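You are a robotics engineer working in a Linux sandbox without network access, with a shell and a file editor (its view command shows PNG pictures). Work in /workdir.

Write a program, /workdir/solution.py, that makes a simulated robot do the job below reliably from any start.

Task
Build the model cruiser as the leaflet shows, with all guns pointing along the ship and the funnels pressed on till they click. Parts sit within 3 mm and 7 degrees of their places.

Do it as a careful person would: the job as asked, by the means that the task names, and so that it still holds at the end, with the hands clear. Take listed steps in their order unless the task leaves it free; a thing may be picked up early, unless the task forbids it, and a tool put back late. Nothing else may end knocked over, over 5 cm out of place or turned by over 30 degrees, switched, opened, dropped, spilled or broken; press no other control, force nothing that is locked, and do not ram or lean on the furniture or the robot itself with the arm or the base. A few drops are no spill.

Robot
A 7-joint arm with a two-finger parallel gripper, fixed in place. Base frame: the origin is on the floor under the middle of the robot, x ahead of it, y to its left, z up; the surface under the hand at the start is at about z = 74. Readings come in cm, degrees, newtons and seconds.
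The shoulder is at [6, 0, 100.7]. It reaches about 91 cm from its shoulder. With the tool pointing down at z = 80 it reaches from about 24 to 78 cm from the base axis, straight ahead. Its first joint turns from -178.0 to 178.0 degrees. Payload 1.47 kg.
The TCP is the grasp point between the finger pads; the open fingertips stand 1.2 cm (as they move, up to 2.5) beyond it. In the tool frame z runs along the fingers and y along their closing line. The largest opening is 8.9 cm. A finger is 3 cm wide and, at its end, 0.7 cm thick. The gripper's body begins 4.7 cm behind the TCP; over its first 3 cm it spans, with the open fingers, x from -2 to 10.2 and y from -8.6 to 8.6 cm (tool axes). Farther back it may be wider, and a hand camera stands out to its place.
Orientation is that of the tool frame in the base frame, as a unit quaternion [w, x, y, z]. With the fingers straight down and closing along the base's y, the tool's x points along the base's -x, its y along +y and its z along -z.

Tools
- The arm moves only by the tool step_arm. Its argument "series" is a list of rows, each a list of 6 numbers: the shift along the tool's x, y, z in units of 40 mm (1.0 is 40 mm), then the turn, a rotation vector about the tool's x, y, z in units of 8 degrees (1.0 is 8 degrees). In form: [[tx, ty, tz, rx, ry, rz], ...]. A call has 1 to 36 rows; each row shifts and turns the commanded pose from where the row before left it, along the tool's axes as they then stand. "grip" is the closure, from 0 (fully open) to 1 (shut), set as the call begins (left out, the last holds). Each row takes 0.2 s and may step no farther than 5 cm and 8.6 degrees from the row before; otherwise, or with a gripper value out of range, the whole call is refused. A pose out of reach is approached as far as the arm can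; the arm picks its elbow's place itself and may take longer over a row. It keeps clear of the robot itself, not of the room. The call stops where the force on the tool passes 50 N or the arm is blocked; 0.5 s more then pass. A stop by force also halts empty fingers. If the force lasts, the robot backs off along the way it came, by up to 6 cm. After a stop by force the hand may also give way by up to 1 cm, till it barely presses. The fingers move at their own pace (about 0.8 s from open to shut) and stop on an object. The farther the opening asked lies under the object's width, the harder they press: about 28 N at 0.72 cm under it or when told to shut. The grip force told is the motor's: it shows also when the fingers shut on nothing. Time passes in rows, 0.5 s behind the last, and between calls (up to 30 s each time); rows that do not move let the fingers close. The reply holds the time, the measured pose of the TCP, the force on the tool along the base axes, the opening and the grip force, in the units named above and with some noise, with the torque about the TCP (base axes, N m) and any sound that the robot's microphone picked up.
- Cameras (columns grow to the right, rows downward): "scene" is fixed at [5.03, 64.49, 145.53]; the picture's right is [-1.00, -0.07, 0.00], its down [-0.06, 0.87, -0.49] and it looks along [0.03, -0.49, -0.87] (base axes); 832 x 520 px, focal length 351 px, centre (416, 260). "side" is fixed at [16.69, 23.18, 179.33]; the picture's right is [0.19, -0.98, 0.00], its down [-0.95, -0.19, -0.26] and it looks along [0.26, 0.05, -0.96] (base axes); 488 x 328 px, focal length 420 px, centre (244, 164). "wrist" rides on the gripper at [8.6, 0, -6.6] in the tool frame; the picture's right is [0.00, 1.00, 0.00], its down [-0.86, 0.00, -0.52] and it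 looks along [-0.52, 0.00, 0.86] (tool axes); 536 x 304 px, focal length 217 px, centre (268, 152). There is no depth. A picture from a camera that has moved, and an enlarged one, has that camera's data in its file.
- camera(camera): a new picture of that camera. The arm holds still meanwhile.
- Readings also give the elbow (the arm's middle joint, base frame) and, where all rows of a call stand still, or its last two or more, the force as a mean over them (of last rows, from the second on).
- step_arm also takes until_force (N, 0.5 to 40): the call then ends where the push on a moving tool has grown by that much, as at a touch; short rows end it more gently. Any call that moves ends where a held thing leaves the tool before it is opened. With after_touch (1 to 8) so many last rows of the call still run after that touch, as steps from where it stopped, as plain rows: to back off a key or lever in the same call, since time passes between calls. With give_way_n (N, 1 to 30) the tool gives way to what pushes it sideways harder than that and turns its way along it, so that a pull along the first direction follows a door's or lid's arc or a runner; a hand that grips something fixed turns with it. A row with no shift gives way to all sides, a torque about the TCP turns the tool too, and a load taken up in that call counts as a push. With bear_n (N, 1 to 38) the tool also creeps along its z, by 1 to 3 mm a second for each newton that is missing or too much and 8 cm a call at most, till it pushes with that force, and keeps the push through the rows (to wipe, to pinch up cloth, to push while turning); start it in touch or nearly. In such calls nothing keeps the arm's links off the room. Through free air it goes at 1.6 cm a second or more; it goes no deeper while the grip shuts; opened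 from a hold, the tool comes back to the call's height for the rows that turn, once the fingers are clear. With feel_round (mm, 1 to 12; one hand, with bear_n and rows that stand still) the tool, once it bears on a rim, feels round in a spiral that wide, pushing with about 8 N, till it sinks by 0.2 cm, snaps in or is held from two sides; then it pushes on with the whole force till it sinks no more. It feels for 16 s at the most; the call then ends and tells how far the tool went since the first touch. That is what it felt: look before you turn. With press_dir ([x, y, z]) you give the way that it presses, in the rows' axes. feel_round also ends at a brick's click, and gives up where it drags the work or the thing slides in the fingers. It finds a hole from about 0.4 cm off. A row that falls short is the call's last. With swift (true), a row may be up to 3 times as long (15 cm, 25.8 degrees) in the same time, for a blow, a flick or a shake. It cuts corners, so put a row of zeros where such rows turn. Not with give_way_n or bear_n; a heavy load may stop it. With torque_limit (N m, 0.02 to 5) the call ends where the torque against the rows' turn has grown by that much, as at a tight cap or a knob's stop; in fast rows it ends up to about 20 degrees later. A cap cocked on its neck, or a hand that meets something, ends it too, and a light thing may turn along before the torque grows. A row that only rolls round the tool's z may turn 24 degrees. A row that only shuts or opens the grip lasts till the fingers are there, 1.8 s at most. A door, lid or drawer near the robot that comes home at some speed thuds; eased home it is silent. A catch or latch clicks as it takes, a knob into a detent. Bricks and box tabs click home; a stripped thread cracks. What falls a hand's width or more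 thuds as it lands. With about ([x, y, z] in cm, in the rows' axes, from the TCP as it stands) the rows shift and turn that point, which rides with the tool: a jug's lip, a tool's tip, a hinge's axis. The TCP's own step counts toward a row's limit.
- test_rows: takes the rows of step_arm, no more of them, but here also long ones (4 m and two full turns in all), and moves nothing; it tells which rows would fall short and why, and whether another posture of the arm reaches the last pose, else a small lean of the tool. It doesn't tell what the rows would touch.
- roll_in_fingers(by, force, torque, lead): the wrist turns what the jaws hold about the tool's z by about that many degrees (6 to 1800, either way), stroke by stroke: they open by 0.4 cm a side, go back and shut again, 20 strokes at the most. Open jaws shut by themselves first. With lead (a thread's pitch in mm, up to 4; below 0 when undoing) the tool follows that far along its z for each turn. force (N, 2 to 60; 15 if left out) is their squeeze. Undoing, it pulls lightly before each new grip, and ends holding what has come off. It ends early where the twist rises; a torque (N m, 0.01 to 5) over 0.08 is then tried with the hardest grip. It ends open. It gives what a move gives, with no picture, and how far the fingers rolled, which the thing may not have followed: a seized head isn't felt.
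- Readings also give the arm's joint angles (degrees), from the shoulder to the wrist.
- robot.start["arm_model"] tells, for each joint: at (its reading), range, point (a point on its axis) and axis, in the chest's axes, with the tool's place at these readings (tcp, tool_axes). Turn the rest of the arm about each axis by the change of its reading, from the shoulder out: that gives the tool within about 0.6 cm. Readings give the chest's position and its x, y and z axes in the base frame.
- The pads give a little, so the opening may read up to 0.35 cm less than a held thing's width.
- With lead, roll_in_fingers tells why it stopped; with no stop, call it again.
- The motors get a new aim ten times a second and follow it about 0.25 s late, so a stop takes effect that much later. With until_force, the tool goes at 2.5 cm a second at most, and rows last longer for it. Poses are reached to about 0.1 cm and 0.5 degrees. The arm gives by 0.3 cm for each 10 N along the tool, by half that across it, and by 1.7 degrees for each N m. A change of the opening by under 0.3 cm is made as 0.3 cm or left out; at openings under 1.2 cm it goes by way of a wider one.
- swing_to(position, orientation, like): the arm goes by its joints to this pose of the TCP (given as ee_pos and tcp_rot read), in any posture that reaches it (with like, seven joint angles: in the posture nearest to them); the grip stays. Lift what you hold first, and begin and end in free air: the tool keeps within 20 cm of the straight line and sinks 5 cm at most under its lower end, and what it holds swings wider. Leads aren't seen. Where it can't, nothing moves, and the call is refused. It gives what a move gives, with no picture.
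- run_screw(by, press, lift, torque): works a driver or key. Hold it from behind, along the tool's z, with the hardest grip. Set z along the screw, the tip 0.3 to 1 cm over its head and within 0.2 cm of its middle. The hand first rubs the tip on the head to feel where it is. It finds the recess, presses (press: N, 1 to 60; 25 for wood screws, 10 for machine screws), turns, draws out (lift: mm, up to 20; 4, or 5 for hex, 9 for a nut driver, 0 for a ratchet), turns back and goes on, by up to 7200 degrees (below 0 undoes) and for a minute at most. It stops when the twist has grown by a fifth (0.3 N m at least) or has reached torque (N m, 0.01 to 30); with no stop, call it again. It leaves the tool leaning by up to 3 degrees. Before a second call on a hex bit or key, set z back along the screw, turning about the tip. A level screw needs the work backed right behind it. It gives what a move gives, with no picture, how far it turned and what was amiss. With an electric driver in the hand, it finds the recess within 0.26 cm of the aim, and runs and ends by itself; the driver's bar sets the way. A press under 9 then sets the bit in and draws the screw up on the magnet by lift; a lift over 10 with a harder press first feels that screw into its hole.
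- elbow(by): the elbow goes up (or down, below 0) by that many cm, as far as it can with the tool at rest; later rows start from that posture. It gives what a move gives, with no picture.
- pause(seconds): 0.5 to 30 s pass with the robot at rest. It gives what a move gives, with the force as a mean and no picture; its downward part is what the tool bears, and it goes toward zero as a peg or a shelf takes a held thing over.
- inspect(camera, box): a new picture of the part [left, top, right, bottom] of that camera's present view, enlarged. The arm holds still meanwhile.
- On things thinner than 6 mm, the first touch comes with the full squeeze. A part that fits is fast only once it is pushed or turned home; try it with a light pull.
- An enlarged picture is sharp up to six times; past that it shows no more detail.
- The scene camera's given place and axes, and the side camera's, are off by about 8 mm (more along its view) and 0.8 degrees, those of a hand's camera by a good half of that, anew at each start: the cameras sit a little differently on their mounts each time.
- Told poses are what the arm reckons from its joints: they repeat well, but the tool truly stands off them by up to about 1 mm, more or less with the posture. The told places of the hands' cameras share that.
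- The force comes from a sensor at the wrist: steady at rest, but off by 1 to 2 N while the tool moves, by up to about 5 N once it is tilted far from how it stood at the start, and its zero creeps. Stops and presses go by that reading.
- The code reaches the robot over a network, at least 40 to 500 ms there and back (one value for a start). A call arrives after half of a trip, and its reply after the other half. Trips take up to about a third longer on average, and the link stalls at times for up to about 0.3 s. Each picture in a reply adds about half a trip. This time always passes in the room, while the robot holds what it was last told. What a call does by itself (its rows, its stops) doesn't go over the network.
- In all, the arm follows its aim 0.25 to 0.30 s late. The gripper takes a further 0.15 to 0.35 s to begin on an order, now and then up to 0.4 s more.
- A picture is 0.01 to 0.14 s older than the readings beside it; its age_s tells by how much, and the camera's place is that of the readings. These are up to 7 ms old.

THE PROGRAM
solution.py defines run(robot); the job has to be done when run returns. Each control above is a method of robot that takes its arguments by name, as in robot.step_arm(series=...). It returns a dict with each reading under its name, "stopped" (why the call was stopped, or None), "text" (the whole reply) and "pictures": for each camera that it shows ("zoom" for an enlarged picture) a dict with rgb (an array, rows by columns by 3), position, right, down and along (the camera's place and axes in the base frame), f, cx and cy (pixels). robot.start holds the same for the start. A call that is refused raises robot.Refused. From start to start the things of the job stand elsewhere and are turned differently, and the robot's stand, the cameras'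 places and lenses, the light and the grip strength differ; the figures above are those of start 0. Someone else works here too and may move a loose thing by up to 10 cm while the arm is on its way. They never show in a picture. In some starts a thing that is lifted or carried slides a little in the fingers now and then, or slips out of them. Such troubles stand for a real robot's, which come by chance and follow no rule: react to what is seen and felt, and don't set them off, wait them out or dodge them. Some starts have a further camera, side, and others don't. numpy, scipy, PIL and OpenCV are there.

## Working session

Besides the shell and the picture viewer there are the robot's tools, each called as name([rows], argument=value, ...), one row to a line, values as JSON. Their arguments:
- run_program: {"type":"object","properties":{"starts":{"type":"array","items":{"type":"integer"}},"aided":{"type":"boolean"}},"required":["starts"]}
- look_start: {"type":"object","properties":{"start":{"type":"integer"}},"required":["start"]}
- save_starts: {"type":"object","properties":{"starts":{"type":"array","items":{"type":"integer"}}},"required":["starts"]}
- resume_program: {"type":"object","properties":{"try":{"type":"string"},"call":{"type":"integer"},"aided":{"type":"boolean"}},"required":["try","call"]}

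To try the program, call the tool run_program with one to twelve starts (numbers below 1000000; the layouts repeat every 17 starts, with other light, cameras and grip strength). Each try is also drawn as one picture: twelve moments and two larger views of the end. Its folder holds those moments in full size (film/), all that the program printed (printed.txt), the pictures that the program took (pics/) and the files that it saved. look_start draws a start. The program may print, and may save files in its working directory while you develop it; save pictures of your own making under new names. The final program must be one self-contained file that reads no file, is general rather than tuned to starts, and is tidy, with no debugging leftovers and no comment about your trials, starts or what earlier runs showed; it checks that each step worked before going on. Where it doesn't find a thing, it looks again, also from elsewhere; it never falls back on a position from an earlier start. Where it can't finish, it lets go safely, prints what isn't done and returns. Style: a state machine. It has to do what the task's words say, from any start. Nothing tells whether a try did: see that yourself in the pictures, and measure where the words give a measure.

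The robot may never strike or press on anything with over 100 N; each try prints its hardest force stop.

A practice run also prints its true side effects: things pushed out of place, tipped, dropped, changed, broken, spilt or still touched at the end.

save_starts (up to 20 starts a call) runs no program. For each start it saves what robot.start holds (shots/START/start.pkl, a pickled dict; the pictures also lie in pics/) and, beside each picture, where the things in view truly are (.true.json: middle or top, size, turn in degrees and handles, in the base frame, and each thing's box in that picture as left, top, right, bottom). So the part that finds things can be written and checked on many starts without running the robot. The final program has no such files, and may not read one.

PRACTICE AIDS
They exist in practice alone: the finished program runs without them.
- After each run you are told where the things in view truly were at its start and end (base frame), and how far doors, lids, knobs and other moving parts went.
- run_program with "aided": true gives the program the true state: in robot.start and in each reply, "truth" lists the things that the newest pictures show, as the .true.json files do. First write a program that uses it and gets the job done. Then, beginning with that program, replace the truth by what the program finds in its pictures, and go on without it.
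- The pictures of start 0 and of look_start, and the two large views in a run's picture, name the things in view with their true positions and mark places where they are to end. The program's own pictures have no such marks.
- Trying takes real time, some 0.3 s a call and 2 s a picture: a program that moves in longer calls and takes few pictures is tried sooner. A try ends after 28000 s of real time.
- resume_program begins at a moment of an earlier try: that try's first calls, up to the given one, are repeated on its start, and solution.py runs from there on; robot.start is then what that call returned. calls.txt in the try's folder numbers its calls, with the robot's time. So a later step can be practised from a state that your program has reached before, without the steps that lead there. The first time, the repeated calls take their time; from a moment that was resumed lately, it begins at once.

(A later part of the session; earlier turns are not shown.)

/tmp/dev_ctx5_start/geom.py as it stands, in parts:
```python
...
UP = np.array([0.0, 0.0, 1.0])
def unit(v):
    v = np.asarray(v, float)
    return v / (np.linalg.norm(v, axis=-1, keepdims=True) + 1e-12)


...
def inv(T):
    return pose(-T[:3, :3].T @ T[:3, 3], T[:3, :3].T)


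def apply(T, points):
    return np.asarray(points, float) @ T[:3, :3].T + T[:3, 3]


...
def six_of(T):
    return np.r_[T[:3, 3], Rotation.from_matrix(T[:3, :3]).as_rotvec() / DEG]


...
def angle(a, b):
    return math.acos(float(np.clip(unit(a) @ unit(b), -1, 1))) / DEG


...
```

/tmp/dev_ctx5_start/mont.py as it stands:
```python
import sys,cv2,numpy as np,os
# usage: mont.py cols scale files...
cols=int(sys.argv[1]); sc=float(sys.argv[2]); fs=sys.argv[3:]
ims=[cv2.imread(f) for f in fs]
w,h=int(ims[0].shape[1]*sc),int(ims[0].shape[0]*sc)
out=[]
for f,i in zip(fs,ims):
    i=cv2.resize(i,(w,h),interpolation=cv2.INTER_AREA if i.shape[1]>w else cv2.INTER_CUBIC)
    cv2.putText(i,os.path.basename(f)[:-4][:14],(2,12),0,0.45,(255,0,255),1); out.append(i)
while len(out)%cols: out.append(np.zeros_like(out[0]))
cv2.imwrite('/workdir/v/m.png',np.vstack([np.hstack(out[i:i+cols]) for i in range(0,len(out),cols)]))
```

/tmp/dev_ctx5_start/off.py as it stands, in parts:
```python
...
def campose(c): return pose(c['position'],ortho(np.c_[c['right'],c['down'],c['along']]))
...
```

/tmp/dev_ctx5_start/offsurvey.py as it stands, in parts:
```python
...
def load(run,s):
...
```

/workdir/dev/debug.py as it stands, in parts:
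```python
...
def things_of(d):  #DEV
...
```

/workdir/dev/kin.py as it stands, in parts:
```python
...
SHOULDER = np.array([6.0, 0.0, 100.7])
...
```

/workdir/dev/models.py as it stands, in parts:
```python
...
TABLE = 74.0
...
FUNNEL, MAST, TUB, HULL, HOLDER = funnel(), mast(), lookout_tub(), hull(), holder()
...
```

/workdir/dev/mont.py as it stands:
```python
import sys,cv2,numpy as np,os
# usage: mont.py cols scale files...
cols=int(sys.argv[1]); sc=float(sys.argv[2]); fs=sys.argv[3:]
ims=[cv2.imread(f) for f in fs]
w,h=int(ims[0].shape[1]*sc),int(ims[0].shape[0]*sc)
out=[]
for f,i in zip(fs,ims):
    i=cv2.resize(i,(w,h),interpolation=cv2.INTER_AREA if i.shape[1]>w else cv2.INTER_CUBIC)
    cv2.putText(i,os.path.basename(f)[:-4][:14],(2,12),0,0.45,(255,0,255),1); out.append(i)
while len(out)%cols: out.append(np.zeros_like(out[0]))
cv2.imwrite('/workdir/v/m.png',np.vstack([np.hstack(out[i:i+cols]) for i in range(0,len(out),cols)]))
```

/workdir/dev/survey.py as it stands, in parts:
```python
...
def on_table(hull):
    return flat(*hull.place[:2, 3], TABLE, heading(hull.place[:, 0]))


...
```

```bash
cd /workdir/dev; cat survey.py; cat replay.py; cat off.py; cat lg ks rs b
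```

```text
# ---------------------------------------------------------------- finding things

WORK_AREA = np.array([(-42.0, -38.0), (46.0, 20.0)])  # about the hull, in its axes
DECK_AREA = np.array([(-25.0, -5.0), (25.0, 5.0)])
CLEARLY = 0.42  # the least score of a fit that counts as the thing being there

ON_TABLE = play(0.3, 0.06, 0.3, 5.0)
IN_HOLDER = play(0.2, 0.05, 2.0, 0.1)
ANYHOW = play(0.4, 0.3, 8.0, 8.0)
LEVEL = play(1.0, 0.01, 0.01, 2.0)
FINE = (0.5, 0.3, 0.18, 0.1, 0.06)  # the reaches of a fit in a near view


def is_there(fit):
    return max(fit.score, 0.75 * fit.match) > CLEARLY


def on_table(hull):
    return flat(*hull.place[:2, 3], TABLE, heading(hull.place[:, 0]))


def find_hull(view):
    """(score, pose) of what looks most like the hull, anywhere before the robot."""
    finder = Finder(view, np.eye(4), (-30, -105), (120, 105), 2.0)
    return max(finder.best(HULL.shape, pose((0, 0, TABLE + DECK)), range(0, 360, 3), 1), default=(0.0, None),
               key=lambda found: found[0])


def calibrate(hull, views):
    """The hull's pose and the camera's true seat on the hand, from views of the hull from all round; or None."""
    def misfit(values, scatter):
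        place, mount = hull.place @ flat(*values[:4]), nudge(values[4:])
        errors = [(Sighting(view, hull.shape, inv(view.told @ mount) @ place).pixels(index) - pixels).ravel()
                  / math.sqrt(len(index)) for view, index, pixels in singly]
        return np.concatenate(errors + [scatter * values / (1, 1, 0.1, 1, 0.4, 0.4, 0.5, 0.4, 0.4, 0.4)])

    singly = []
    for view in views:
        finder = Finder(view, on_table(hull), (-32, -10), (32, 10), 4.0)
        hits = finder.best(HULL.shape, pose((0, 0, DECK)), (-1.5, 0, 1.5), 1, 3.0)
        fit = Bench().fit(Thing(HULL, hits[0][1] if hits else hull.place), [view], play(0.5, 0.7, 0.7, 1), FINE)
        if fit.match > 0.6:
            singly.append((view, *view.sighting(hull.shape, fit.place).samples()[:2]))
    solution = optimize.least_squares(misfit, np.zeros(10), args=[0.25])
    solution = optimize.least_squares(misfit, solution.x, args=[math.sqrt(2 * solution.cost / max(len(singly), 1))])
    log('calibrate', len(singly), solution.cost, solution.x)  #DEV
    if len(singly) < len(views) - 2 or solution.cost > 5 * len(singly):
        return None
    return hull.place @ flat(*solution.x[:4]), nudge(solution.x[4:])


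def straight_rim(mask, places):
    """The ends of the longest straight piece among the first marked cells of a mask's columns."""
    mask = ndimage.binary_opening(mask, np.ones((2, 4)))
    columns = np.flatnonzero(mask.sum(0) > 3)
    points = places[mask.argmax(0)[columns], columns]
    best = points[:0]
    for a, b in itertools.combinations(points[::3], 2):
        if np.linalg.norm(b - a) > 6:
            close = points[np.abs((points - a) @ (unit(b - a)[::-1] * (1, -1))) < 0.5]
            best = close if len(close) > len(best) else best
    if len(best) < 20:
        return None
    middle = best.mean(0)
    along = np.linalg.svd(best - middle)[2][0]
    return middle + np.outer((best[[0, -1]] - middle) @ along, along)


def find_surroundings(view, hull):
    """Obstacles for the leaflet behind the hull and the other kit beside it, and the green mat's free places."""
    def colour_on_hull(points):
        return np.median(view.colours(view.pixels(apply(inv(view.camera) @ hull.place, points))), axis=0) + 1

    frame, obstacles = on_table(hull), []
    places = np.stack(np.meshgrid(np.arange(-50, 70, 0.5), np.arange(-42, 40, 0.5), 0.0), -1)[:, :, 0]
    pixels = view.pixels(apply(inv(view.camera) @ frame, places))
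    shown = cv2.remap(view.unhidden([hull]), pixels.astype(np.float32), None, cv2.INTER_NEAREST) > 0
    red, green, blue = np.moveaxis(view.colours(pixels) + 1, -1, 0)
    x, y, places = places[..., 0], places[..., 1], places[..., :2]
    white = colour_on_hull(np.concatenate([np.c_[circle(1.0) + (at, 0), np.full(24, 0.4)] for at in (-17.6, 17.6)]))
    wood = colour_on_hull(np.c_[circle(2.5) * (2, 1), np.zeros(24)])

    paper = (blue / red > (white[2] / white[0] + wood[2] / wood[0]) / 2) & (green > 0.55 * wood[1]) & (red > 0.8 * green)
    ends = straight_rim(shown & paper & (y > 7) & (np.abs(x) < 40), places)
    if ends is not None:
        half = np.linalg.norm(ends[1] - ends[0]) / 2 + 1.5
        layers = [(rectangle(half, 12 - front / 2) + (0, 12 + front / 2), z) for front, z in ((-0.7, 0), (13, 27))]
        obstacles.append(obstacle(frame @ flat(*ends.mean(0), 0, heading(ends[1] - ends[0])), Solid(layers, seen=False)))

    before = shown & (np.abs(x) < 22) & (np.abs(y + 15) < 8)
    blueness = blue / green / np.median((blue / green)[before])
    other_mat = shown & (blueness > 1.45) & (red < green) & (x > 20)
    ends = straight_rim(other_mat.T, places.transpose(1, 0, 2))
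    if ends is not None:
        edge = frame @ flat(*ends[1], 0, heading(ends[1] - ends[0]) - 90)
        obstacles.append(obstacle(edge, box((4, -38, 0), (12, 0, 2.8)), box((11, -42, 0), (35, 4, 14)),
                                  box((7, 4, 0), (35, 30, 28))))
    mat = ndimage.binary_closing(shown & (green > 1.1 * red) & (blueness < 1.25), iterations=6)
    return obstacles, apply(frame, np.c_[places.reshape(-1, 2), 0 * x.ravel()][
        (ndimage.binary_erosion(mat, iterations=6) & (x % 2 == 0) & (y % 2 == 0)).ravel()])


def rests(kind):
    """The poses in which a thing can lie on a level top with its middle over the origin; first as it is supplied."""
    turns = [np.eye(3), turn((0, 1, 0), 90), turn((1, 0, 0), 180), turn((1, 0, 0), 90), turn((1, 0, 0), -90)]
    if kind is FUNNEL:
        turns[:2] = turns[1::-1]
    found = []
    for rotation in turns[:{1: 5, 2: 4}.get(kind.folds, 3)]:
        corners = kind.shape.corners @ rotation.T
        size = np.ptp(corners, axis=0)
        if size[2] < 2.3 * size[:2].min():
            found.append(pose(-(rotation @ kind.shape.middle) * (1, 1, 0) - UP * corners[:, 2].min(), rotation))
    return found[:1] if kind is HOLDER else found


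def turns_for(kind, rest):
    """Yaws that are close enough for no edge of the thing to slip between them."""
    radius = np.linalg.norm(apply(rest, kind.shape.corners)[:, :2], axis=1).max()
    span = 360 / kind.folds if abs(rest[2, 2]) > 0.99 else 360
    return np.linspace(0, span, int(math.ceil(span * radius / 28)), endpoint=False)


def finders_for(views, frame, area, scale, known):
    """A finder for each view, over as much of the area (in that frame) as the view shows."""
    finders = []
    grid = np.stack(np.meshgrid(*np.linspace(*area, 60).T, 0.0), -1).reshape(-1, 3)
    for view in views:
        shown = grid[view.shows(apply(frame, grid)), :2]
        if len(shown) > 20:
            finders.append(Finder(view, frame, shown.min(0) - 2, shown.max(0) + 2, scale, known))
    return finders


def candidates(bench, finders, kind, poses, count, spread):
    """(score, thing) for the likeliest places of a kind of thing, each fitted to the views that show it."""
    hits, things, result = [], [], []
    for finder, rest in itertools.product(finders, poses):
        for score, place in finder.best(kind.shape, rest, turns_for(kind, rest), count + 3):
            hits.append((score * (0.3 + bench.likeness(Thing(kind, place), [finder.view])), Thing(kind, place)))
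    for _, thing in sorted(hits, key=lambda hit: -hit[0]):
        if len(things) < count and all(np.abs(thing.middle - t.middle).max() > 0.7
                                       or angle(thing.place[2, :3], t.place[2, :3]) > 20 for t in things):
            things.append(thing)
    views = list({id(f.view): f.view for f in finders}.values())
    for thing in things:
        showing = [view for view in views if view.shows(thing.middle, -40)]
        starts = [moved(thing.place, thing.middle, (0, 0, 0, 0, 0, half_turn)) for half_turn in (0, 180)]
        starts += [thing.place @ flat(0, 0, 0, swing) for swing in (-18, 18) if kind is SMALL_TURRET]
        fits = [bench.fit(Thing(kind, start), showing, spread, (0.4, 0.25, 0.15), Fit) for start in starts]
        fit = max(fits, key=lambda f: f.score)
        result.append((fit.score, Thing(kind, fit.place)))
    return result


def find_things(bench, views, wanted, tumbled=False):
    """Adds to the bench as many of the wanted kinds as show clearly; tumbled ones may lie anyhow, also on the deck."""
    def accept(found):
        for score, thing in sorted(found, key=lambda hit: -hit[0]):
            log('  cand', thing.kind.name, score, thing.middle, thing.place[2, :3])  #DEV
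            if score > CLEARLY and thing.kind in wanted and not bench.overlaps(thing):
                wanted.remove(thing.kind)
                bench.things.append(thing)
                log('   found')  #DEV

    wanted, frame = list(wanted), on_table(bench.hull)
    for large in (True, False, False):
        kinds = [kind for kind in KINDS if kind in wanted and (kind in (DECKHOUSE, HOLDER)) == large]
        finders = finders_for(views, frame, WORK_AREA, 8.0 if tumbled else 6.0, bench.things) if kinds else []
        if tumbled and kinds:
            finders += finders_for(views, shifted(frame, DECK * UP), DECK_AREA, 8.0,
                                   [t for t in bench.things if t is not bench.hull])
        accept([hit for kind in kinds for hit in candidates(
            bench, finders, kind, rests(kind)[:5 if tumbled else int(kind is not MAST)],
            wanted.count(kind) + (7 if tumbled else 3), ANYHOW if tumbled else ON_TABLE)])
        for holder, hole in itertools.product(bench.of_kind(HOLDER), MAST_HOLES) if large and MAST in wanted else ():
            fit = bench.fit(Thing(MAST, holder.place @ hole), views, IN_HOLDER, (0.8, 0.4, 0.2))
            accept([(fit.score, Thing(MAST, fit.place))])


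exec(open('/workdir/dev/offsurvey.py').read())
_load('arm','plan','job')
src=open('/workdir/dev/debug.py').read(); exec(src[src.index('def sound'):])
def keep(*a): pass
def dump(*a): pass
BYNAME={k.name:k for k in KINDS+(HULL,)}
def undump(run,n):
    f=glob.glob(f'/workdir/runs/{run}/d{n:03d}_*.pkl')[0]; d=pickle.load(open(f,'rb')); V=[]
    for tool,fl,centre,opening,png in d['views']:
        V.append(View(dict(rgb=cv2.imdecode(png,1),f=fl,cx=centre[0]+.5,cy=centre[1]+.5,right=(1,0,0),down=(0,1,0),along=(0,0,1),position=(0,0,0)),tool,opening,d['mount']))
    T=things_of(d)
    d['bench']=Bench(T,d['white']); d['V']=V; d['seat']=next((s for s in SEATS if s.name==d['seat']),None); d['name']=f.split('_')[-1][:-4]
    return d
def dumps(run):
    for f in sorted(glob.glob(f'/workdir/runs/{run}/d*.pkl')):
        yield int(f.split('/')[-1][1:4]), f.split('_')[-1][:-4]
# offline helpers
import json,glob,sys,pickle
def _load(*names):
    for n in names: exec(compile(open(f'/workdir/dev/{n}.py').read(),n,'exec'),globals())
_load('head','geom')
np.set_printoptions(precision=3,suppress=True,linewidth=170)
def pic(f):
    c=json.load(open(f[:-3]+'json')); c={k:(np.array(v) if isinstance(v,list) else v) for k,v in c.items()}
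    c['rgb']=cv2.imread(f)[:,:,::-1].copy(); c['file']=f; return c
def ortho(R):
    u,_,v=np.linalg.svd(R); return u@v
def campose(c): return pose(c['position'],ortho(np.c_[c['right'],c['down'],c['along']]))
def rect(c,T,mount,xr,yr,s=40,grid=1.0,gamma=0.7):
    a,b=np.meshgrid(np.arange(xr[0],xr[1],1/s),np.arange(yr[1],yr[0],-1/s))
    P=apply(inv(campose(c)@mount)@T,np.stack([a,b,0*a],-1))
    u=c['cx']+c['f']*P[...,0]/P[...,2]-.5; v=c['cy']+c['f']*P[...,1]/P[...,2]-.5
    o=cv2.remap(c['rgb'][:,:,::-1].copy(),u.astype('f4'),v.astype('f4'),cv2.INTER_CUBIC)
    o=(255*(o/255.)**gamma).astype('u1')
    if grid:
        for x in np.arange(np.ceil(xr[0]/grid),xr[1]/grid)*grid:
            for y in np.arange(np.ceil(yr[0]/grid),yr[1]/grid)*grid:
                cv2.circle(o,(int(round((x-xr[0])*s)),int(round((yr[1]-y)*s))),1,(0,0,255) if x*y==0 else (255,0,0),-1)
    return o
_load('models','kin','vis')
def draw(s,k=1,crop=True,gamma=0.7):
    im=(255*(s.view.image[:,:,::-1].clip(0,255)/255.)**gamma).astype('u1'); im=cv2.resize(im,None,fx=k,fy=k,interpolation=cv2.INTER_CUBIC)
    i,px,*_=s.samples()
    for u,v in (px+.5)*k-.5: 
        if 0<=int(round(v))<im.shape[0] and 0<=int(round(u))<im.shape[1]: cv2.circle(im,(int(round(u*8)),int(round(v*8))),5,(255,0,255),-1,cv2.LINE_AA,3)
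    return im
def sheet(ims,cols,name='m'):
    h=max(i.shape[0] for i in ims); w=max(i.shape[1] for i in ims)
    ims=[np.pad(i,((0,h-i.shape[0]),(0,w-i.shape[1]),(0,0))) for i in ims]
    while len(ims)%cols: ims.append(np.zeros_like(ims[0]))
    cv2.imwrite(f'/workdir/v/{name}.png',np.vstack([np.hstack(ims[i:i+cols]) for i in range(0,len(ims),cols)]))
def zooms(run): return [pic(f) for f in sorted(glob.glob(f'/workdir/runs/{run}*/pics/*zoom.png'))]
#!/bin/bash
# lg run [pattern]: the log without moves
for d in /workdir/runs/$1*; do echo "=== $d"; grep -E "^ *[0-9]+\.[0-9] (${2:-[A-Z]})" $d/log.txt | grep -v "STATE" | cut -c8-${W:-170}; done
#!/usr/bin/env python3
# ks run cols n1 n2 ... : sheet of kept overlays
import sys,glob,cv2,numpy as np
run,cols=sys.argv[1],int(sys.argv[2]); ims=[]
for n in sys.argv[3:]:
    a,_,b=n.partition('-')
    for k in range(int(a),int(b or a)+1):
        for f in glob.glob(f'/workdir/runs/{run}*/k{k:03d}_*.jpg'):
            im=cv2.imread(f); cv2.putText(im,f.split('/')[-1][1:-4],(4,16),0,.55,(0,0,255),2); ims.append(im)
while len(ims)%cols: ims.append(np.zeros_like(ims[0]))
cv2.imwrite('/workdir/v/m.png',np.vstack([np.hstack(ims[i:i+cols]) for i in range(0,len(ims),cols)]))
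#!/usr/bin/env python3
# rs run call [extra modules]: build solution.py so that it resumes from that checkpoint
import sys,glob,os
f=glob.glob(f'/workdir/runs/{sys.argv[1]}/c{int(sys.argv[2]):04d}.pkl')[0]
os.system('/workdir/dev/build.sh bench.py survey.py plan.py job.py '+' '.join(sys.argv[3:]))
s=open('/workdir/solution.py').read().replace('RESUME = None','RESUME = %r'%open(f,'rb').read()); open('/workdir/solution.py','w').write(s)
#!/bin/bash
/workdir/dev/build.sh $1 bench.py survey.py plan.py job.py
```

```bash
cd /workdir; for s in 27 28 31 33; do ls runs/025_start$s/pics | head -12 | tr '\n' ' '; echo; ls runs/025_start$s/c*.pkl | xargs -n1 basename | tr '\n' ' '; echo; done; python3 dev/mont.py 2 1.4 runs/025_start{27,28,31,33}/pics/004_wrist.png
```

```text
000_scene.json 000_scene.png 000_side.json 000_side.png 000_wrist.json 000_wrist.png 004_wrist.json 004_wrist.png 008_zoom.json 008_zoom.png 012_zoom.json 012_zoom.png 
c0053.pkl c0077.pkl c0107.pkl c0131.pkl c0140.pkl c0167.pkl c0176.pkl c0199.pkl c0221.pkl c0244.pkl c0268.pkl c0291.pkl c0316.pkl c0339.pkl c0362.pkl c0388.pkl c0415.pkl c0438.pkl c0466.pkl c0497.pkl c0525.pkl c0537.pkl 
000_scene.json 000_scene.png 000_side.json 000_side.png 000_wrist.json 000_wrist.png 008_wrist.json 008_wrist.png 012_zoom.json 012_zoom.png 016_zoom.json 016_zoom.png 
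c0060.pkl c0083.pkl c0105.pkl c0131.pkl c0153.pkl c0177.pkl c0199.pkl c0223.pkl c0243.pkl c0271.pkl c0297.pkl c0320.pkl c0343.pkl c0360.pkl c0383.pkl c0401.pkl c0424.pkl c0449.pkl c0473.pkl c0503.pkl c0529.pkl c0546.pkl 
000_scene.json 000_scene.png 000_side.json 000_side.png 000_wrist.json 000_wrist.png 008_wrist.json 008_wrist.png 012_zoom.json 012_zoom.png 015_zoom.json 015_zoom.png 
c0040.pkl c0068.pkl c0090.pkl c0113.pkl c0135.pkl c0157.pkl c0180.pkl c0203.pkl c0228.pkl c0251.pkl c0277.pkl c0301.pkl c0332.pkl c0358.pkl c0382.pkl c0408.pkl c0419.pkl 
000_scene.json 000_scene.png 000_side.json 000_side.png 000_wrist.json 000_wrist.png 004_wrist.json 004_wrist.png 008_zoom.json 008_zoom.png 012_zoom.json 012_zoom.png 
c0035.pkl c0059.pkl c0081.pkl c0104.pkl c0126.pkl c0151.pkl c0173.pkl c0191.pkl c0216.pkl c0240.pkl c0265.pkl c0290.pkl c0316.pkl c0342.pkl c0366.pkl c0396.pkl c0421.pkl c0447.pkl c0474.pkl c0493.pkl [ WARN:0@0.014] global loadsave.cpp:275 findDecoder imread_('runs/025_start28/pics/004_wrist.png'): can't open/read file: check file path/integrity
[ WARN:0@0.014] global loadsave.cpp:275 findDecoder imread_('runs/025_start31/pics/004_wrist.png'): can't open/read file: check file path/integrity
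Traceback (most recent call last):
  File "/workdir/dev/mont.py", line 8, in <module>
    i=cv2.resize(i,(w,h),interpolation=cv2.INTER_AREA if i.shape[1]>w else cv2.INTER_CUBIC)
                                                         ^^^^^^^
AttributeError: 'NoneType' object has no attribute 'shape'
```

```bash
cd /workdir; cat dev/vis.py; cat dev/offsurvey.py; ls shots | head -30
```

```text
# ---------------------------------------------------------------- seeing

class View:
    """A picture with its camera's pose as told and as corrected; for the hand's camera also the hand's state."""

    def __init__(self, picture, tool=None, opening=None, mount=np.eye(4)):
        u, _, v = np.linalg.svd(np.c_[picture['right'], picture['down'], picture['along']])
        self.told = pose(picture['position'], u @ v) if tool is None else tool @ CAMERA
        self.tool, self.opening = tool, opening
        self.raw = np.asarray(picture['rgb'])  #DEV
        self.f = float(picture['f'])
        self.centre = np.array([picture['cx'], picture['cy']], float) - 0.5
        self.image = cv2.GaussianBlur(np.asarray(picture['rgb'], np.float32), (0, 0), 0.7)
        self.size = np.array(self.image.shape[1::-1])
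        self.remount(mount)

    def remount(self, mount):
        self.camera = self.told @ mount
        self.fingers = [] if self.opening is None else [(hand(self.opening, False), inv(CAMERA @ mount))]
        self.past_hand = self.unhidden(())

    def pixels(self, points):
        """Where points of the camera's frame show."""
        return self.centre + self.f * points[..., :2] / np.maximum(points[..., 2:], 0.5)

    def holds(self, pixels, margin=2.0):
        return ((pixels >= margin) & (pixels <= self.size - 1 - margin)).all(-1)

    def shows(self, points, margin=2.0):
        points = apply(inv(self.camera), points)
        return self.holds(self.pixels(points), margin) & (points[..., 2] > 2)

    def colours(self, pixels):
        pixels = np.asarray(pixels, np.float32)
        grid = pixels.reshape(len(pixels), -1, 2)
        found = cv2.remap(self.image, grid, None, cv2.INTER_LINEAR, borderMode=cv2.BORDER_REPLICATE)
        return found.reshape(pixels.shape[:-1] + (3,))

    def edges_across(self, pixels, normals, reach, keep=3):
        """The offsets and the strengths (0 to 1) of the clearest edges along each normal."""
        steps = np.arange(-reach - 2, reach + 3)
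        sideways = normals[:, ::-1] * (1, -1)
        grid = (pixels[:, None, None] + steps[:, None, None] * normals[:, None, None]
                + np.array([-2.0, 0.0, 2.0])[:, None] * sideways[:, None, None])
        profile = self.colours(grid).mean(2)
        slope = np.linalg.norm(profile[:, 2:] - profile[:, :-2], axis=2)
        left, middle, right = slope[:, :-2], slope[:, 1:-1], slope[:, 2:]
        contrast = middle / (5.0 + 0.07 * profile[:, 2:-2].mean(2))
        contrast[(middle < left) | (middle <= right)] = 0
        places = steps[2:-2] + (0.5 * (left - right) / np.minimum(left - 2 * middle + right, -1e-6)).clip(-1, 1)
        best = np.argsort(-contrast, axis=1)[:, :keep]
        contrast = np.take_along_axis(contrast, best, 1)
        return np.take_along_axis(places, best, 1), contrast ** 3 / (1 + contrast ** 3)

    def sighting(self, shape, place, others=()):
        back = inv(self.camera)
        return Sighting(self, shape, back @ place, self.fingers + [(t.shape, back @ t.place) for t in others])

    def fill(self, canvas, corners, value):
        if corners[:, 2].min() > 0.5:
            cv2.fillConvexPoly(canvas, cv2.convexHull(self.pixels(corners).round().astype(np.int32)), value)

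    def unhidden(self, things):
        """A mask of the pixels that neither the hand nor these things take up."""
        mask = np.ones(self.image.shape[:2], np.uint8)
        for shape, place in self.fingers + [(t.shape, inv(self.camera) @ t.place) for t in things]:
            for solid in shape.solids:
                self.fill(mask, apply(place, solid.corners), 0)
        return mask

    def paints(self, thing):
        """For each paint of a thing that is in sight: its colour and the number of its pixels."""
        names = [None] + list({solid.paint for solid in thing.shape.solids} - {None})
        canvas, place = np.zeros(self.image.shape[:2], np.uint8), inv(self.camera) @ thing.place
        for solid in sorted(thing.shape.solids, key=lambda s: apply(thing.place, s.corners)[:, 2].max()):
            self.fill(canvas, apply(place, solid.corners), names.index(solid.paint))
        canvas *= self.past_hand
        return {name: (np.median(self.image[canvas == k], axis=0) + 4, int((canvas == k).sum()))
                for k, name in enumerate(names) if k and (canvas == k).sum() > 8}


class Sighting:
    """A shape in a view, with its pose in the camera's frame.

    blockers are the shapes, with such poses, that may hide it; swell is by how much blur makes it look fatter.
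    """

    def __init__(self, view, shape, place, blockers=(), swell=0.0):
        self.view, self.shape, self.place, self.blockers, self.swell = view, shape, place, blockers, swell

    def points(self, index):
        return apply(self.place, self.shape.points[index] + self.swell * self.shape.outward[index])

    def in_sight(self, index):
        points = apply(self.place, self.shape.points[index])
        keep = self.view.holds(self.view.pixels(points), 3) & (points[:, 2] > 2)
        for shape, place in self.blockers:
            back = inv(place)
            if keep.any():
                keep[keep] = ~shape.hides(back[:3, 3], apply(back, points[keep]))
        return index[keep]

    def pixels(self, index):
        return self.view.pixels(self.points(index))

    def samples(self):
        """The edge points in sight: indices, pixels, normals, lengths (px) and pixels per cm."""
        index = self.in_sight(self.shape.visible(inv(self.place)[:3, 3]))
        points = self.points(index)
        pixels = self.view.pixels(points)
        run = (self.view.pixels(points + 0.01 * self.shape.tangents[index] @ self.place[:3, :3].T) - pixels) / 0.01
        lengths = np.linalg.norm(run, axis=1) * self.shape.lengths[index]
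        return index, pixels, unit(run)[:, ::-1] * (1, -1), lengths, self.view.f / points[:, 2]


class Fit:
    """Values that bring the edges of shapes onto those in the pictures.

    model(values) gives the sightings; spread is how far each value is expected to lie from 0;
    reaches are the distances (cm) within which edges are looked for, round by round.
    Of the length (cm) of the edges that are in sight, the share match is found in the pictures.
    """

    def __init__(self, model, spread, reaches):
        self.spread, self.values = np.asarray(spread, float), np.zeros(len(spread))
        self.match = self.length = 0.0
        for reach in reaches:
            self.improve(model, reach)

    def improve(self, model, reach):
        sightings = model(self.values)
        moved = [model(self.values + 1e-3 * e) for e in np.eye(len(self.values))]
        rows = []
        for k, sighting in enumerate(sightings):
            index, pixels, normals, lengths, scale = sighting.samples()
            if len(index):
                slopes = np.stack([((m[k].pixels(index) - pixels) * normals).sum(1) / 1e-3 for m in moved], 1)
                span = int(np.clip(reach * np.median(scale), 3, 60))
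                offsets, strengths = sighting.view.edges_across(pixels, normals, span, 3 if span < 12 else 5)
                pad = ((0, 0), (0, 5 - offsets.shape[1]))
                rows.append((slopes, np.pad(offsets, pad), np.pad(strengths, pad), lengths, scale,
                             np.full(len(index), span)))
        if not rows:
            self.match = self.length = 0.0
            return
        slopes, offsets, strengths, lengths, scale, span = map(np.concatenate, zip(*rows))
        noise = np.hypot(0.6, 0.012 * scale)
        step = np.zeros(len(self.values))
        for share in (0.6, 0.6, 0.5, 0.4, 0.3, 0.3, 0.2, 0.2):
            width = np.maximum(share * span, noise)
            left = offsets - (slopes @ step)[:, None]
            odds = strengths * np.exp(-0.5 * (left / width[:, None]) ** 2)
            odds /= odds.sum(1, keepdims=True) + 0.25
            weight = lengths / (15.0 * noise * width)
            normal = (slopes * (weight * odds.sum(1))[:, None]).T @ slopes + np.diag(self.spread ** -2)
            pull = slopes.T @ (weight * (odds * offsets).sum(1)) - self.values / self.spread ** 2
            step = np.linalg.solve(normal, pull)
        self.values = self.values + step
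        left = offsets - (slopes @ step)[:, None]
        found = (strengths * np.exp(-0.5 * (left / (1.6 * noise[:, None])) ** 2)).max(1)
        self.length = float((lengths / scale).sum())
        self.match = float((found * lengths / scale).sum() / self.length)


def surest_fit(model, spread, reaches):
    """The better of two fits: one that looks far for its edges, and one that trusts where it starts."""
    far, near = Fit(model, spread, reaches), Fit(model, spread, reaches[len(reaches) // 2:] + reaches[-1:])
    return far if far.match > near.match else near


class Finder:
    """Looks for shapes in a view by the directions of their edges, on level planes over a region."""

    LAYER = 0.4

    def __init__(self, view, frame, low, high, scale, known=()):
        self.view, self.frame, self.low, self.scale = view, frame, np.array(low, float), scale
        self.size = [fft.next_fast_len(int(n)) for n in (np.array(high) - low)[::-1] * scale]
        self.grid = self.low + np.moveaxis(np.indices(self.size)[::-1], 0, -1) / scale
        self.mask = cv2.erode(view.unhidden(known), np.ones((5, 5), np.uint8), borderValue=0)
        self.fields = {}

    def field(self, layer):
        """The spectrum of the edges' doubled angles on one plane."""
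        if layer not in self.fields:
            plane = np.dstack([self.grid, np.full(self.size, layer * self.LAYER)])
            points = apply(inv(self.view.camera) @ self.frame, plane)
            pixels = self.view.pixels(points).astype(np.float32)
            usable = (cv2.remap(self.mask, pixels, None, cv2.INTER_NEAREST) > 0) & (points[..., 2] > 2)
            depth = np.median(points[usable][:, 2]) if usable.any() else 1e3
            picture = cv2.GaussianBlur(self.view.image, (0, 0), max(0.3, 0.4 * self.view.f / depth / self.scale))
            level = np.sqrt(cv2.remap(picture, pixels, None, cv2.INTER_LINEAR, borderMode=cv2.BORDER_REPLICATE))
            down, across = np.gradient(level, axis=(0, 1))
            real, imaginary, energy = (cv2.GaussianBlur(a.sum(2), (0, 0), 0.7) for a in
                                       (across ** 2 - down ** 2, 2 * across * down, across ** 2 + down ** 2))
            field = (real + 1j * imaginary) / (energy + 0.25) * usable
            self.fields[layer] = fft.fft2(field.astype(np.complex64))
        return self.fields[layer]

    def best(self, shape, rest, yaws, count, within=np.inf):
        """The best (score, pose) for a shape that has the pose rest, turned by one of the yaws."""
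        index = shape.visible(apply(inv(rest), (0, 0, 1e4)))
        points, run = apply(rest, shape.points[index]), shape.tangents[index] @ rest[:3, :3].T
        weights = -(run[:, 0] + 1j * run[:, 1]) ** 2 * shape.lengths[index]
        weights /= np.abs(weights).sum()
        layers = np.round(points[:, 2] / self.LAYER).astype(int)
        used = [k for k in set(layers) if np.abs(weights[layers == k]).sum() > 0.06]
        layers = np.array(used)[np.abs(layers[:, None] - used).argmin(1)]
        top, top_yaw = np.zeros(self.size, np.float32), np.zeros(self.size)
        for yaw in yaws:
            spin = np.exp(1j * yaw * DEG)
            spots = (points[:, 0] + 1j * points[:, 1]) * spin * self.scale
            cells = np.round([spots.imag, spots.real]).astype(int) % np.array(self.size)[:, None]
            spectrum = 0
            for layer in used:
                template = np.zeros(self.size, np.complex64)
                np.add.at(template, tuple(cells[:, layers == layer]), weights[layers == layer] * spin ** 2)
                spectrum = spectrum + self.field(layer) * fft.fft2(template).conj()
            score = fft.ifft2(spectrum).real
            top_yaw[score > top] = yaw
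            top = np.maximum(top, score)
        top[np.linalg.norm(self.grid, axis=2) > within] = 0
        peaks = np.argwhere((top == ndimage.maximum_filter(top, int(1.5 * self.scale) | 1)) & (top > 0.08))
        peaks = sorted(map(tuple, peaks), key=lambda cell: -top[cell])[:count]
        return [(float(top[cell]), self.frame @ flat(*self.grid[cell], 0, top_yaw[cell]) @ rest) for cell in peaks]


exec(open('/workdir/dev/off.py').read())
_load('bench','survey')
import time,os
def log(*a): print(*a)
def truth(s):
    out=[]
    for f in glob.glob(f'/workdir/shots/{s%17}/pics/*.true.json'):
        for t in json.load(open(f))['things']:
            if t not in out and not any(o['centre']==t['centre'] for o in out): out.append(t)
    return out
def load(run,s):
    fs=[f for f in sorted(glob.glob(f'/workdir/runs/{run}_start{s}/pics/*.png')) if '/000_' not in f][:11]
    P=[pic(f) for f in fs]; V=[View(p,opening=8.88) for p in P]
    sc,H=find_hull(V[0]); hull=Thing(HULL,H); bench=Bench([hull])
    hull.place=bench.fit(hull,V[:1],LEVEL,(1.2,.6,.4)).place
    hull.place,M=calibrate(hull,[V[i] for i in (0,1,5,6,7,8,9,10)]); fit=1
    V=[View(p,None,8.88,M) for p in P]
    return bench,hull,V,fit
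0
1
10
11
12
13
14
15
16
2
3
4
5
6
7
8
9
```

```bash
cd /workdir; python3 dev/mont.py 2 1.6 runs/025_start27/pics/004_wrist.png runs/025_start28/pics/008_wrist.png runs/025_start31/pics/008_wrist.png runs/025_start33/pics/004_wrist.png; python3 - <<'E'
import json,glob
for s in (10,11,14,16):
    for f in glob.glob(f'/workdir/shots/{s}/pics/*scene.true.json'):
        d=json.load(open(f)); print(s,[ (t.get('name'),t.get('centre') or t.get('top'),t.get('size'),t.get('yaw',t.get('turn'))) for t in d['things'] if 'turret' not in t.get('name') and 'boat' not in t['name']])
E
```

```text
10 [('cruiser hull', [49.6, 50.6, 78.3], [50.0, 10.0, 8.6], -46.0), ('deckhouse', [42.9, 37.8, 75.4], [22.3, 3.9, 2.8], -45.0), ('bridge', [16.4, 58.6, 75.0], [3.5, 5.2, 2.1], -69.0), ('wheelhouse', [42.9, 29.3, 74.9], [2.1, 2.7, 1.7], -154.0), ('mast', [66.1, 16.3, 80.5], [0.7, 0.7, 12.2], -22.0), ('lookout tub', [49.0, 13.2, 74.6], [2.2, 2.2, 1.3], 3.0), ('mast', [67.9, 20.7, 80.5], [0.7, 0.7, 12.2], -22.0), ('lookout tub', [53.2, 60.7, 74.6], [2.2, 2.2, 1.3], 127.0)]
11 [('cruiser hull', [47.8, 52.4, 78.3], [50.0, 10.0, 8.6], -45.0), ('deckhouse', [39.9, 42.1, 75.4], [22.3, 3.9, 2.8], -54.0), ('bridge', [17.4, 53.2, 75.0], [3.5, 5.2, 2.1], -67.0), ('wheelhouse', [29.2, 77.3, 74.9], [2.1, 2.7, 1.7], 153.0), ('mast', [53.9, 19.9, 80.5], [0.7, 0.7, 12.2], -58.0), ('lookout tub', [44.5, 21.2, 74.6], [2.2, 2.2, 1.3], 143.0), ('mast', [58.0, 22.5, 80.5], [0.7, 0.7, 12.2], -58.0), ('lookout tub', [21.2, 68.5, 74.6], [2.2, 2.2, 1.3], 150.0)]
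14 [('cruiser hull', [51.3, 48.8, 78.3], [50.0, 10.0, 8.6], -45.0), ('deckhouse', [41.9, 40.6, 75.4], [22.3, 3.9, 2.8], -55.0), ('bridge', [39.3, 73.8, 75.0], [3.5, 5.2, 2.1], -118.0), ('wheelhouse', [41.9, 30.9, 74.9], [2.1, 2.7, 1.7], -141.0), ('mast', [63.3, 18.3, 80.5], [0.7, 0.7, 12.2], -55.0), ('lookout tub', [53.7, 58.8, 74.6], [2.2, 2.2, 1.3], 137.0), ('mast', [67.2, 21.1, 80.5], [0.7, 0.7, 12.2], -55.0), ('lookout tub', [30.1, 40.5, 74.6], [2.2, 2.2, 1.3], 79.0)]
16 [('cruiser hull', [47.8, 52.4, 78.3], [50.0, 10.0, 8.6], -45.0), ('deckhouse', [38.7, 45.8, 75.4], [22.3, 3.9, 2.8], -43.0), ('bridge', [29.9, 40.5, 75.0], [3.5, 5.2, 2.1], -158.0), ('wheelhouse', [26.2, 35.5, 74.9], [2.1, 2.7, 1.7], 84.0), ('mast', [52.1, 24.3, 80.5], [0.7, 0.7, 12.2], -38.0), ('lookout tub', [69.0, 20.0, 74.6], [2.2, 2.2, 1.3], -154.0), ('mast', [55.0, 28.1, 80.5], [0.7, 0.7, 12.2], -38.0), ('lookout tub', [17.4, 57.6, 74.6], [2.2, 2.2, 1.3], 49.0)]
```

View /workdir/v/m.png

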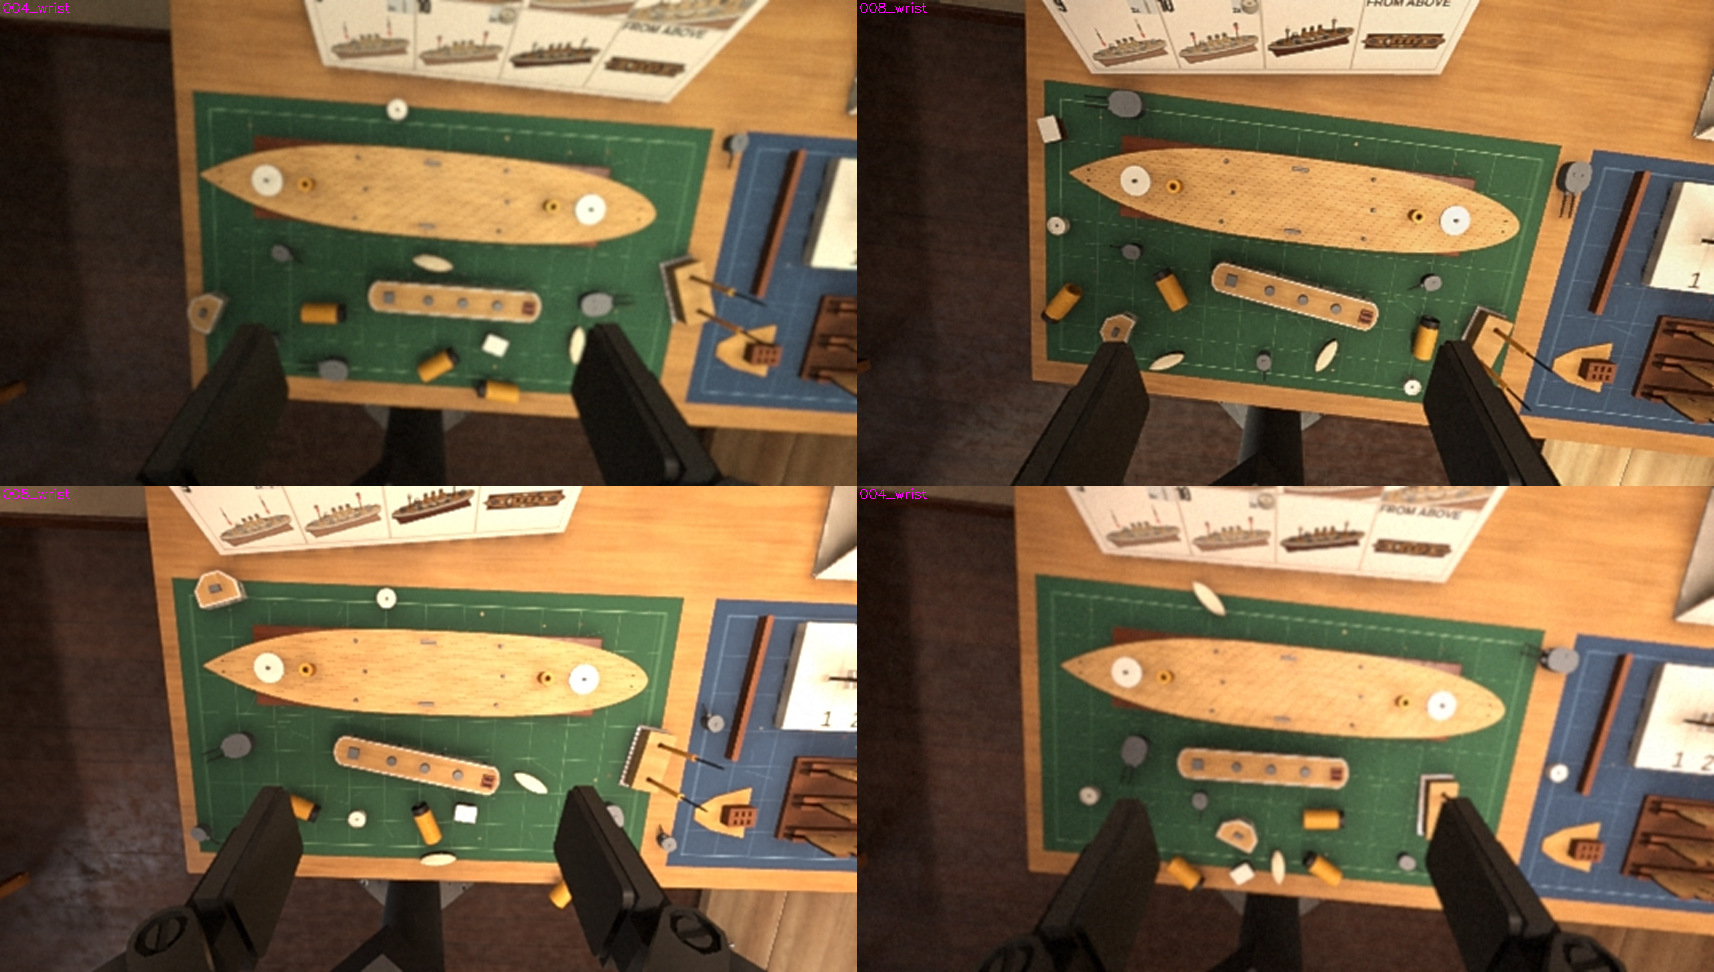

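```bash
cd /workdir; cat > /tmp/l1.py <<'E'
exec(open('/workdir/dev/replay.py').read())
cases={27:('004',(0,0),[(324,67),(303,0)],[(669,102),(776,0)],53),
28:('008',(857,0),[(1092,74),(1033,0)],[(1441,73),(1480,0)],60),
31:('008',(0,486),[(221,554),(168,487)],[(567,531),(578,487)],40),
33:('004',(857,486),[(1103,553),(1063,487)],[(1446,582),(1501,487)],35)}
for s,(n,off,L,R,c) in cases.items():
    p=pic(f'/workdir/runs/025_start{s}/pics/{n}_wrist.png'); d=pickle.load(open(f'/workdir/runs/025_start{s}/c{c:04d}.pkl','rb'))
    C=campose(p)@d['mount']; T=things_of(d); H=on_table([t for t in T if t.kind is HULL][0])
    def ray(q):
        u=(np.array(q,float)-off)/1.6; return C[:3,:3]@unit([(u[0]-p['cx'])/p['f'],(u[1]-p['cy'])/p['f'],1])
    nl=np.cross(*map(ray,L)); nr=np.cross(*map(ray,R)); dirn=unit(np.cross(nl,nr)); dirn*=np.sign(dirn[2])
    P=[apply(inv(H),C[:3,3]+ray(q)*(TABLE-C[2,3])/ray(q)[2]) for q in (L[0],R[0])]
    print(s,'dir',H[:3,:3].T@dirn,'lean',angle(dirn,UP),'corners',P, np.linalg.norm(P[0]-P[1]))
    o=[t for t in T if t.kind.name=='obstacle'][0]; print('   model',six_of(inv(H)@o.place),o.shape.low,o.shape.high, 'shoulder',apply(inv(H),SHOULDER))
    print('   behind',[(t.kind.name,six_of(inv(H)@t.place)[[0,1,5]]) for t in T if t.kind.grips and apply(inv(H),t.middle)[1]>3])
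E
python3 /tmp/l1.py; python3 dev/mont.py 1 1.5 runs/025_start31/pics/000_scene.png
```

```text
27 dir [0.006 0.46  0.888] lean 27.396869308257163 corners [array([-13.978,  13.944,   0.   ]), array([28.592, 13.621,  0.   ])] 42.57134195524997
   model [ 7.481 13.906  0.     0.     0.    -0.324] [-23.251  -0.7     0.   ] [23.251 24.    27.   ] shoulder [  6.153 -66.559  26.7  ]
   behind [('small turret', array([36.998,  9.309, 87.309])), ('lookout tub', array([-4.782,  9.556,  0.093]))]
28 dir [-0.087  0.429  0.899] lean 25.992392646468307 corners [array([-26.664,  11.739,   0.   ]), array([15.614, 17.034,  0.   ])] 42.608602326263814
   model [-5.29  14.046  0.     0.     0.     7.279] [-23.145  -0.7     0.   ] [23.145 24.    27.   ] shoulder [  7.464 -66.567  26.7  ]
   behind [('twin turret', array([34.298,  6.816, 91.641])), ('wheelhouse', array([ -30.816,    4.604, -161.776])), ('twin turret', array([-21.66 ,   8.597,   0.873]))]
31 dir [-0.158  0.565  0.81 ] lean 35.90205705175906 corners [array([-26.015,  13.452,   0.   ]), array([16.529, 17.686,  0.   ])] 42.75363380762052
   model [-4.702 15.706  0.     0.     0.     5.663] [-22.37  -0.7    0.  ] [22.37 24.   27.  ] shoulder [  2.51  -66.542  26.7  ]
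   behind [('lookout tub', array([-5.341,  8.763, -0.255])), ('bridge', array([-26.091,   9.053, -73.163]))]
33 dir [-0.056  0.515  0.855] lean 31.21258259416237 corners [array([-24.02,  13.76,   0.  ]), array([18.538, 14.865,  0.   ])] 42.572096625096336
   model [-1.151 14.672  0.     0.     0.     1.892] [-21.77  -0.7    0.  ] [21.77 24.   27.  ] shoulder [  7.531 -66.568  26.7  ]
   behind [('lifeboat', array([-10.473,   9.533, 140.213])), ('twin turret', array([ 34.33 ,   6.783, -10.698]))]
```

View /workdir/v/m.png

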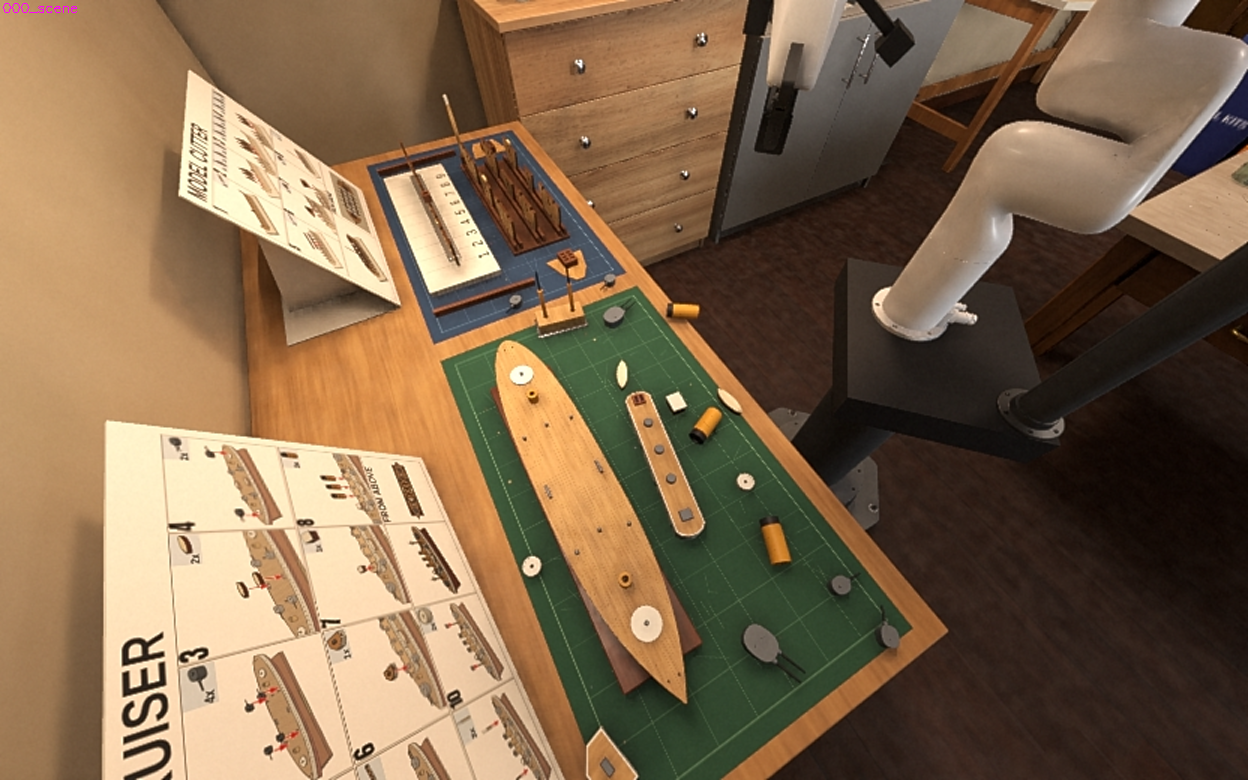

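```bash
cd /workdir; cat > /tmp/l2.py <<'E'
exec(open('/workdir/dev/replay.py').read())
p=pic('/workdir/runs/025_start31/pics/000_scene.png'); C=campose(p)
def ray(q):
    u=np.array(q,float)/1.5; return C[:3,:3]@unit([(u[0]-p['cx'])/p['f'],(u[1]-p['cy'])/p['f'],1])
def ground(q): return C[:3,3]+ray(q)*(TABLE-C[2,3])/ray(q)[2]
a,b=ground((422,457)),ground((556,775)); e=unit(b-a)
r=ray((107,421)); top=C[:3,3]+r*((a-C[:3,3])@e)/(r@e); print(a,b,top,np.linalg.norm(top-a),angle(top-a,UP))
a,b=ground((400,305)),ground((366,190)); e=unit(b-a)
r=ray((180,196)); top=C[:3,3]+r*((a-C[:3,3])@e)/(r@e); print(a,b,top,np.linalg.norm(top-a),angle(top-a,UP))
E
python3 /tmp/l2.py; python3 dev/mont.py 2 1.1 shots/{10,11,14,16}/pics/000_scene.png
```

```text
[75.596 47.782 74.   ] [44.28  74.273 74.   ] [85.894 59.955 99.645] 30.197937627667596 31.871244823250663
[96.297 21.695 74.   ] [125.97   -9.541  74.   ] [107.74   32.566  99.794] 30.240083294577225 31.46270215459647
```

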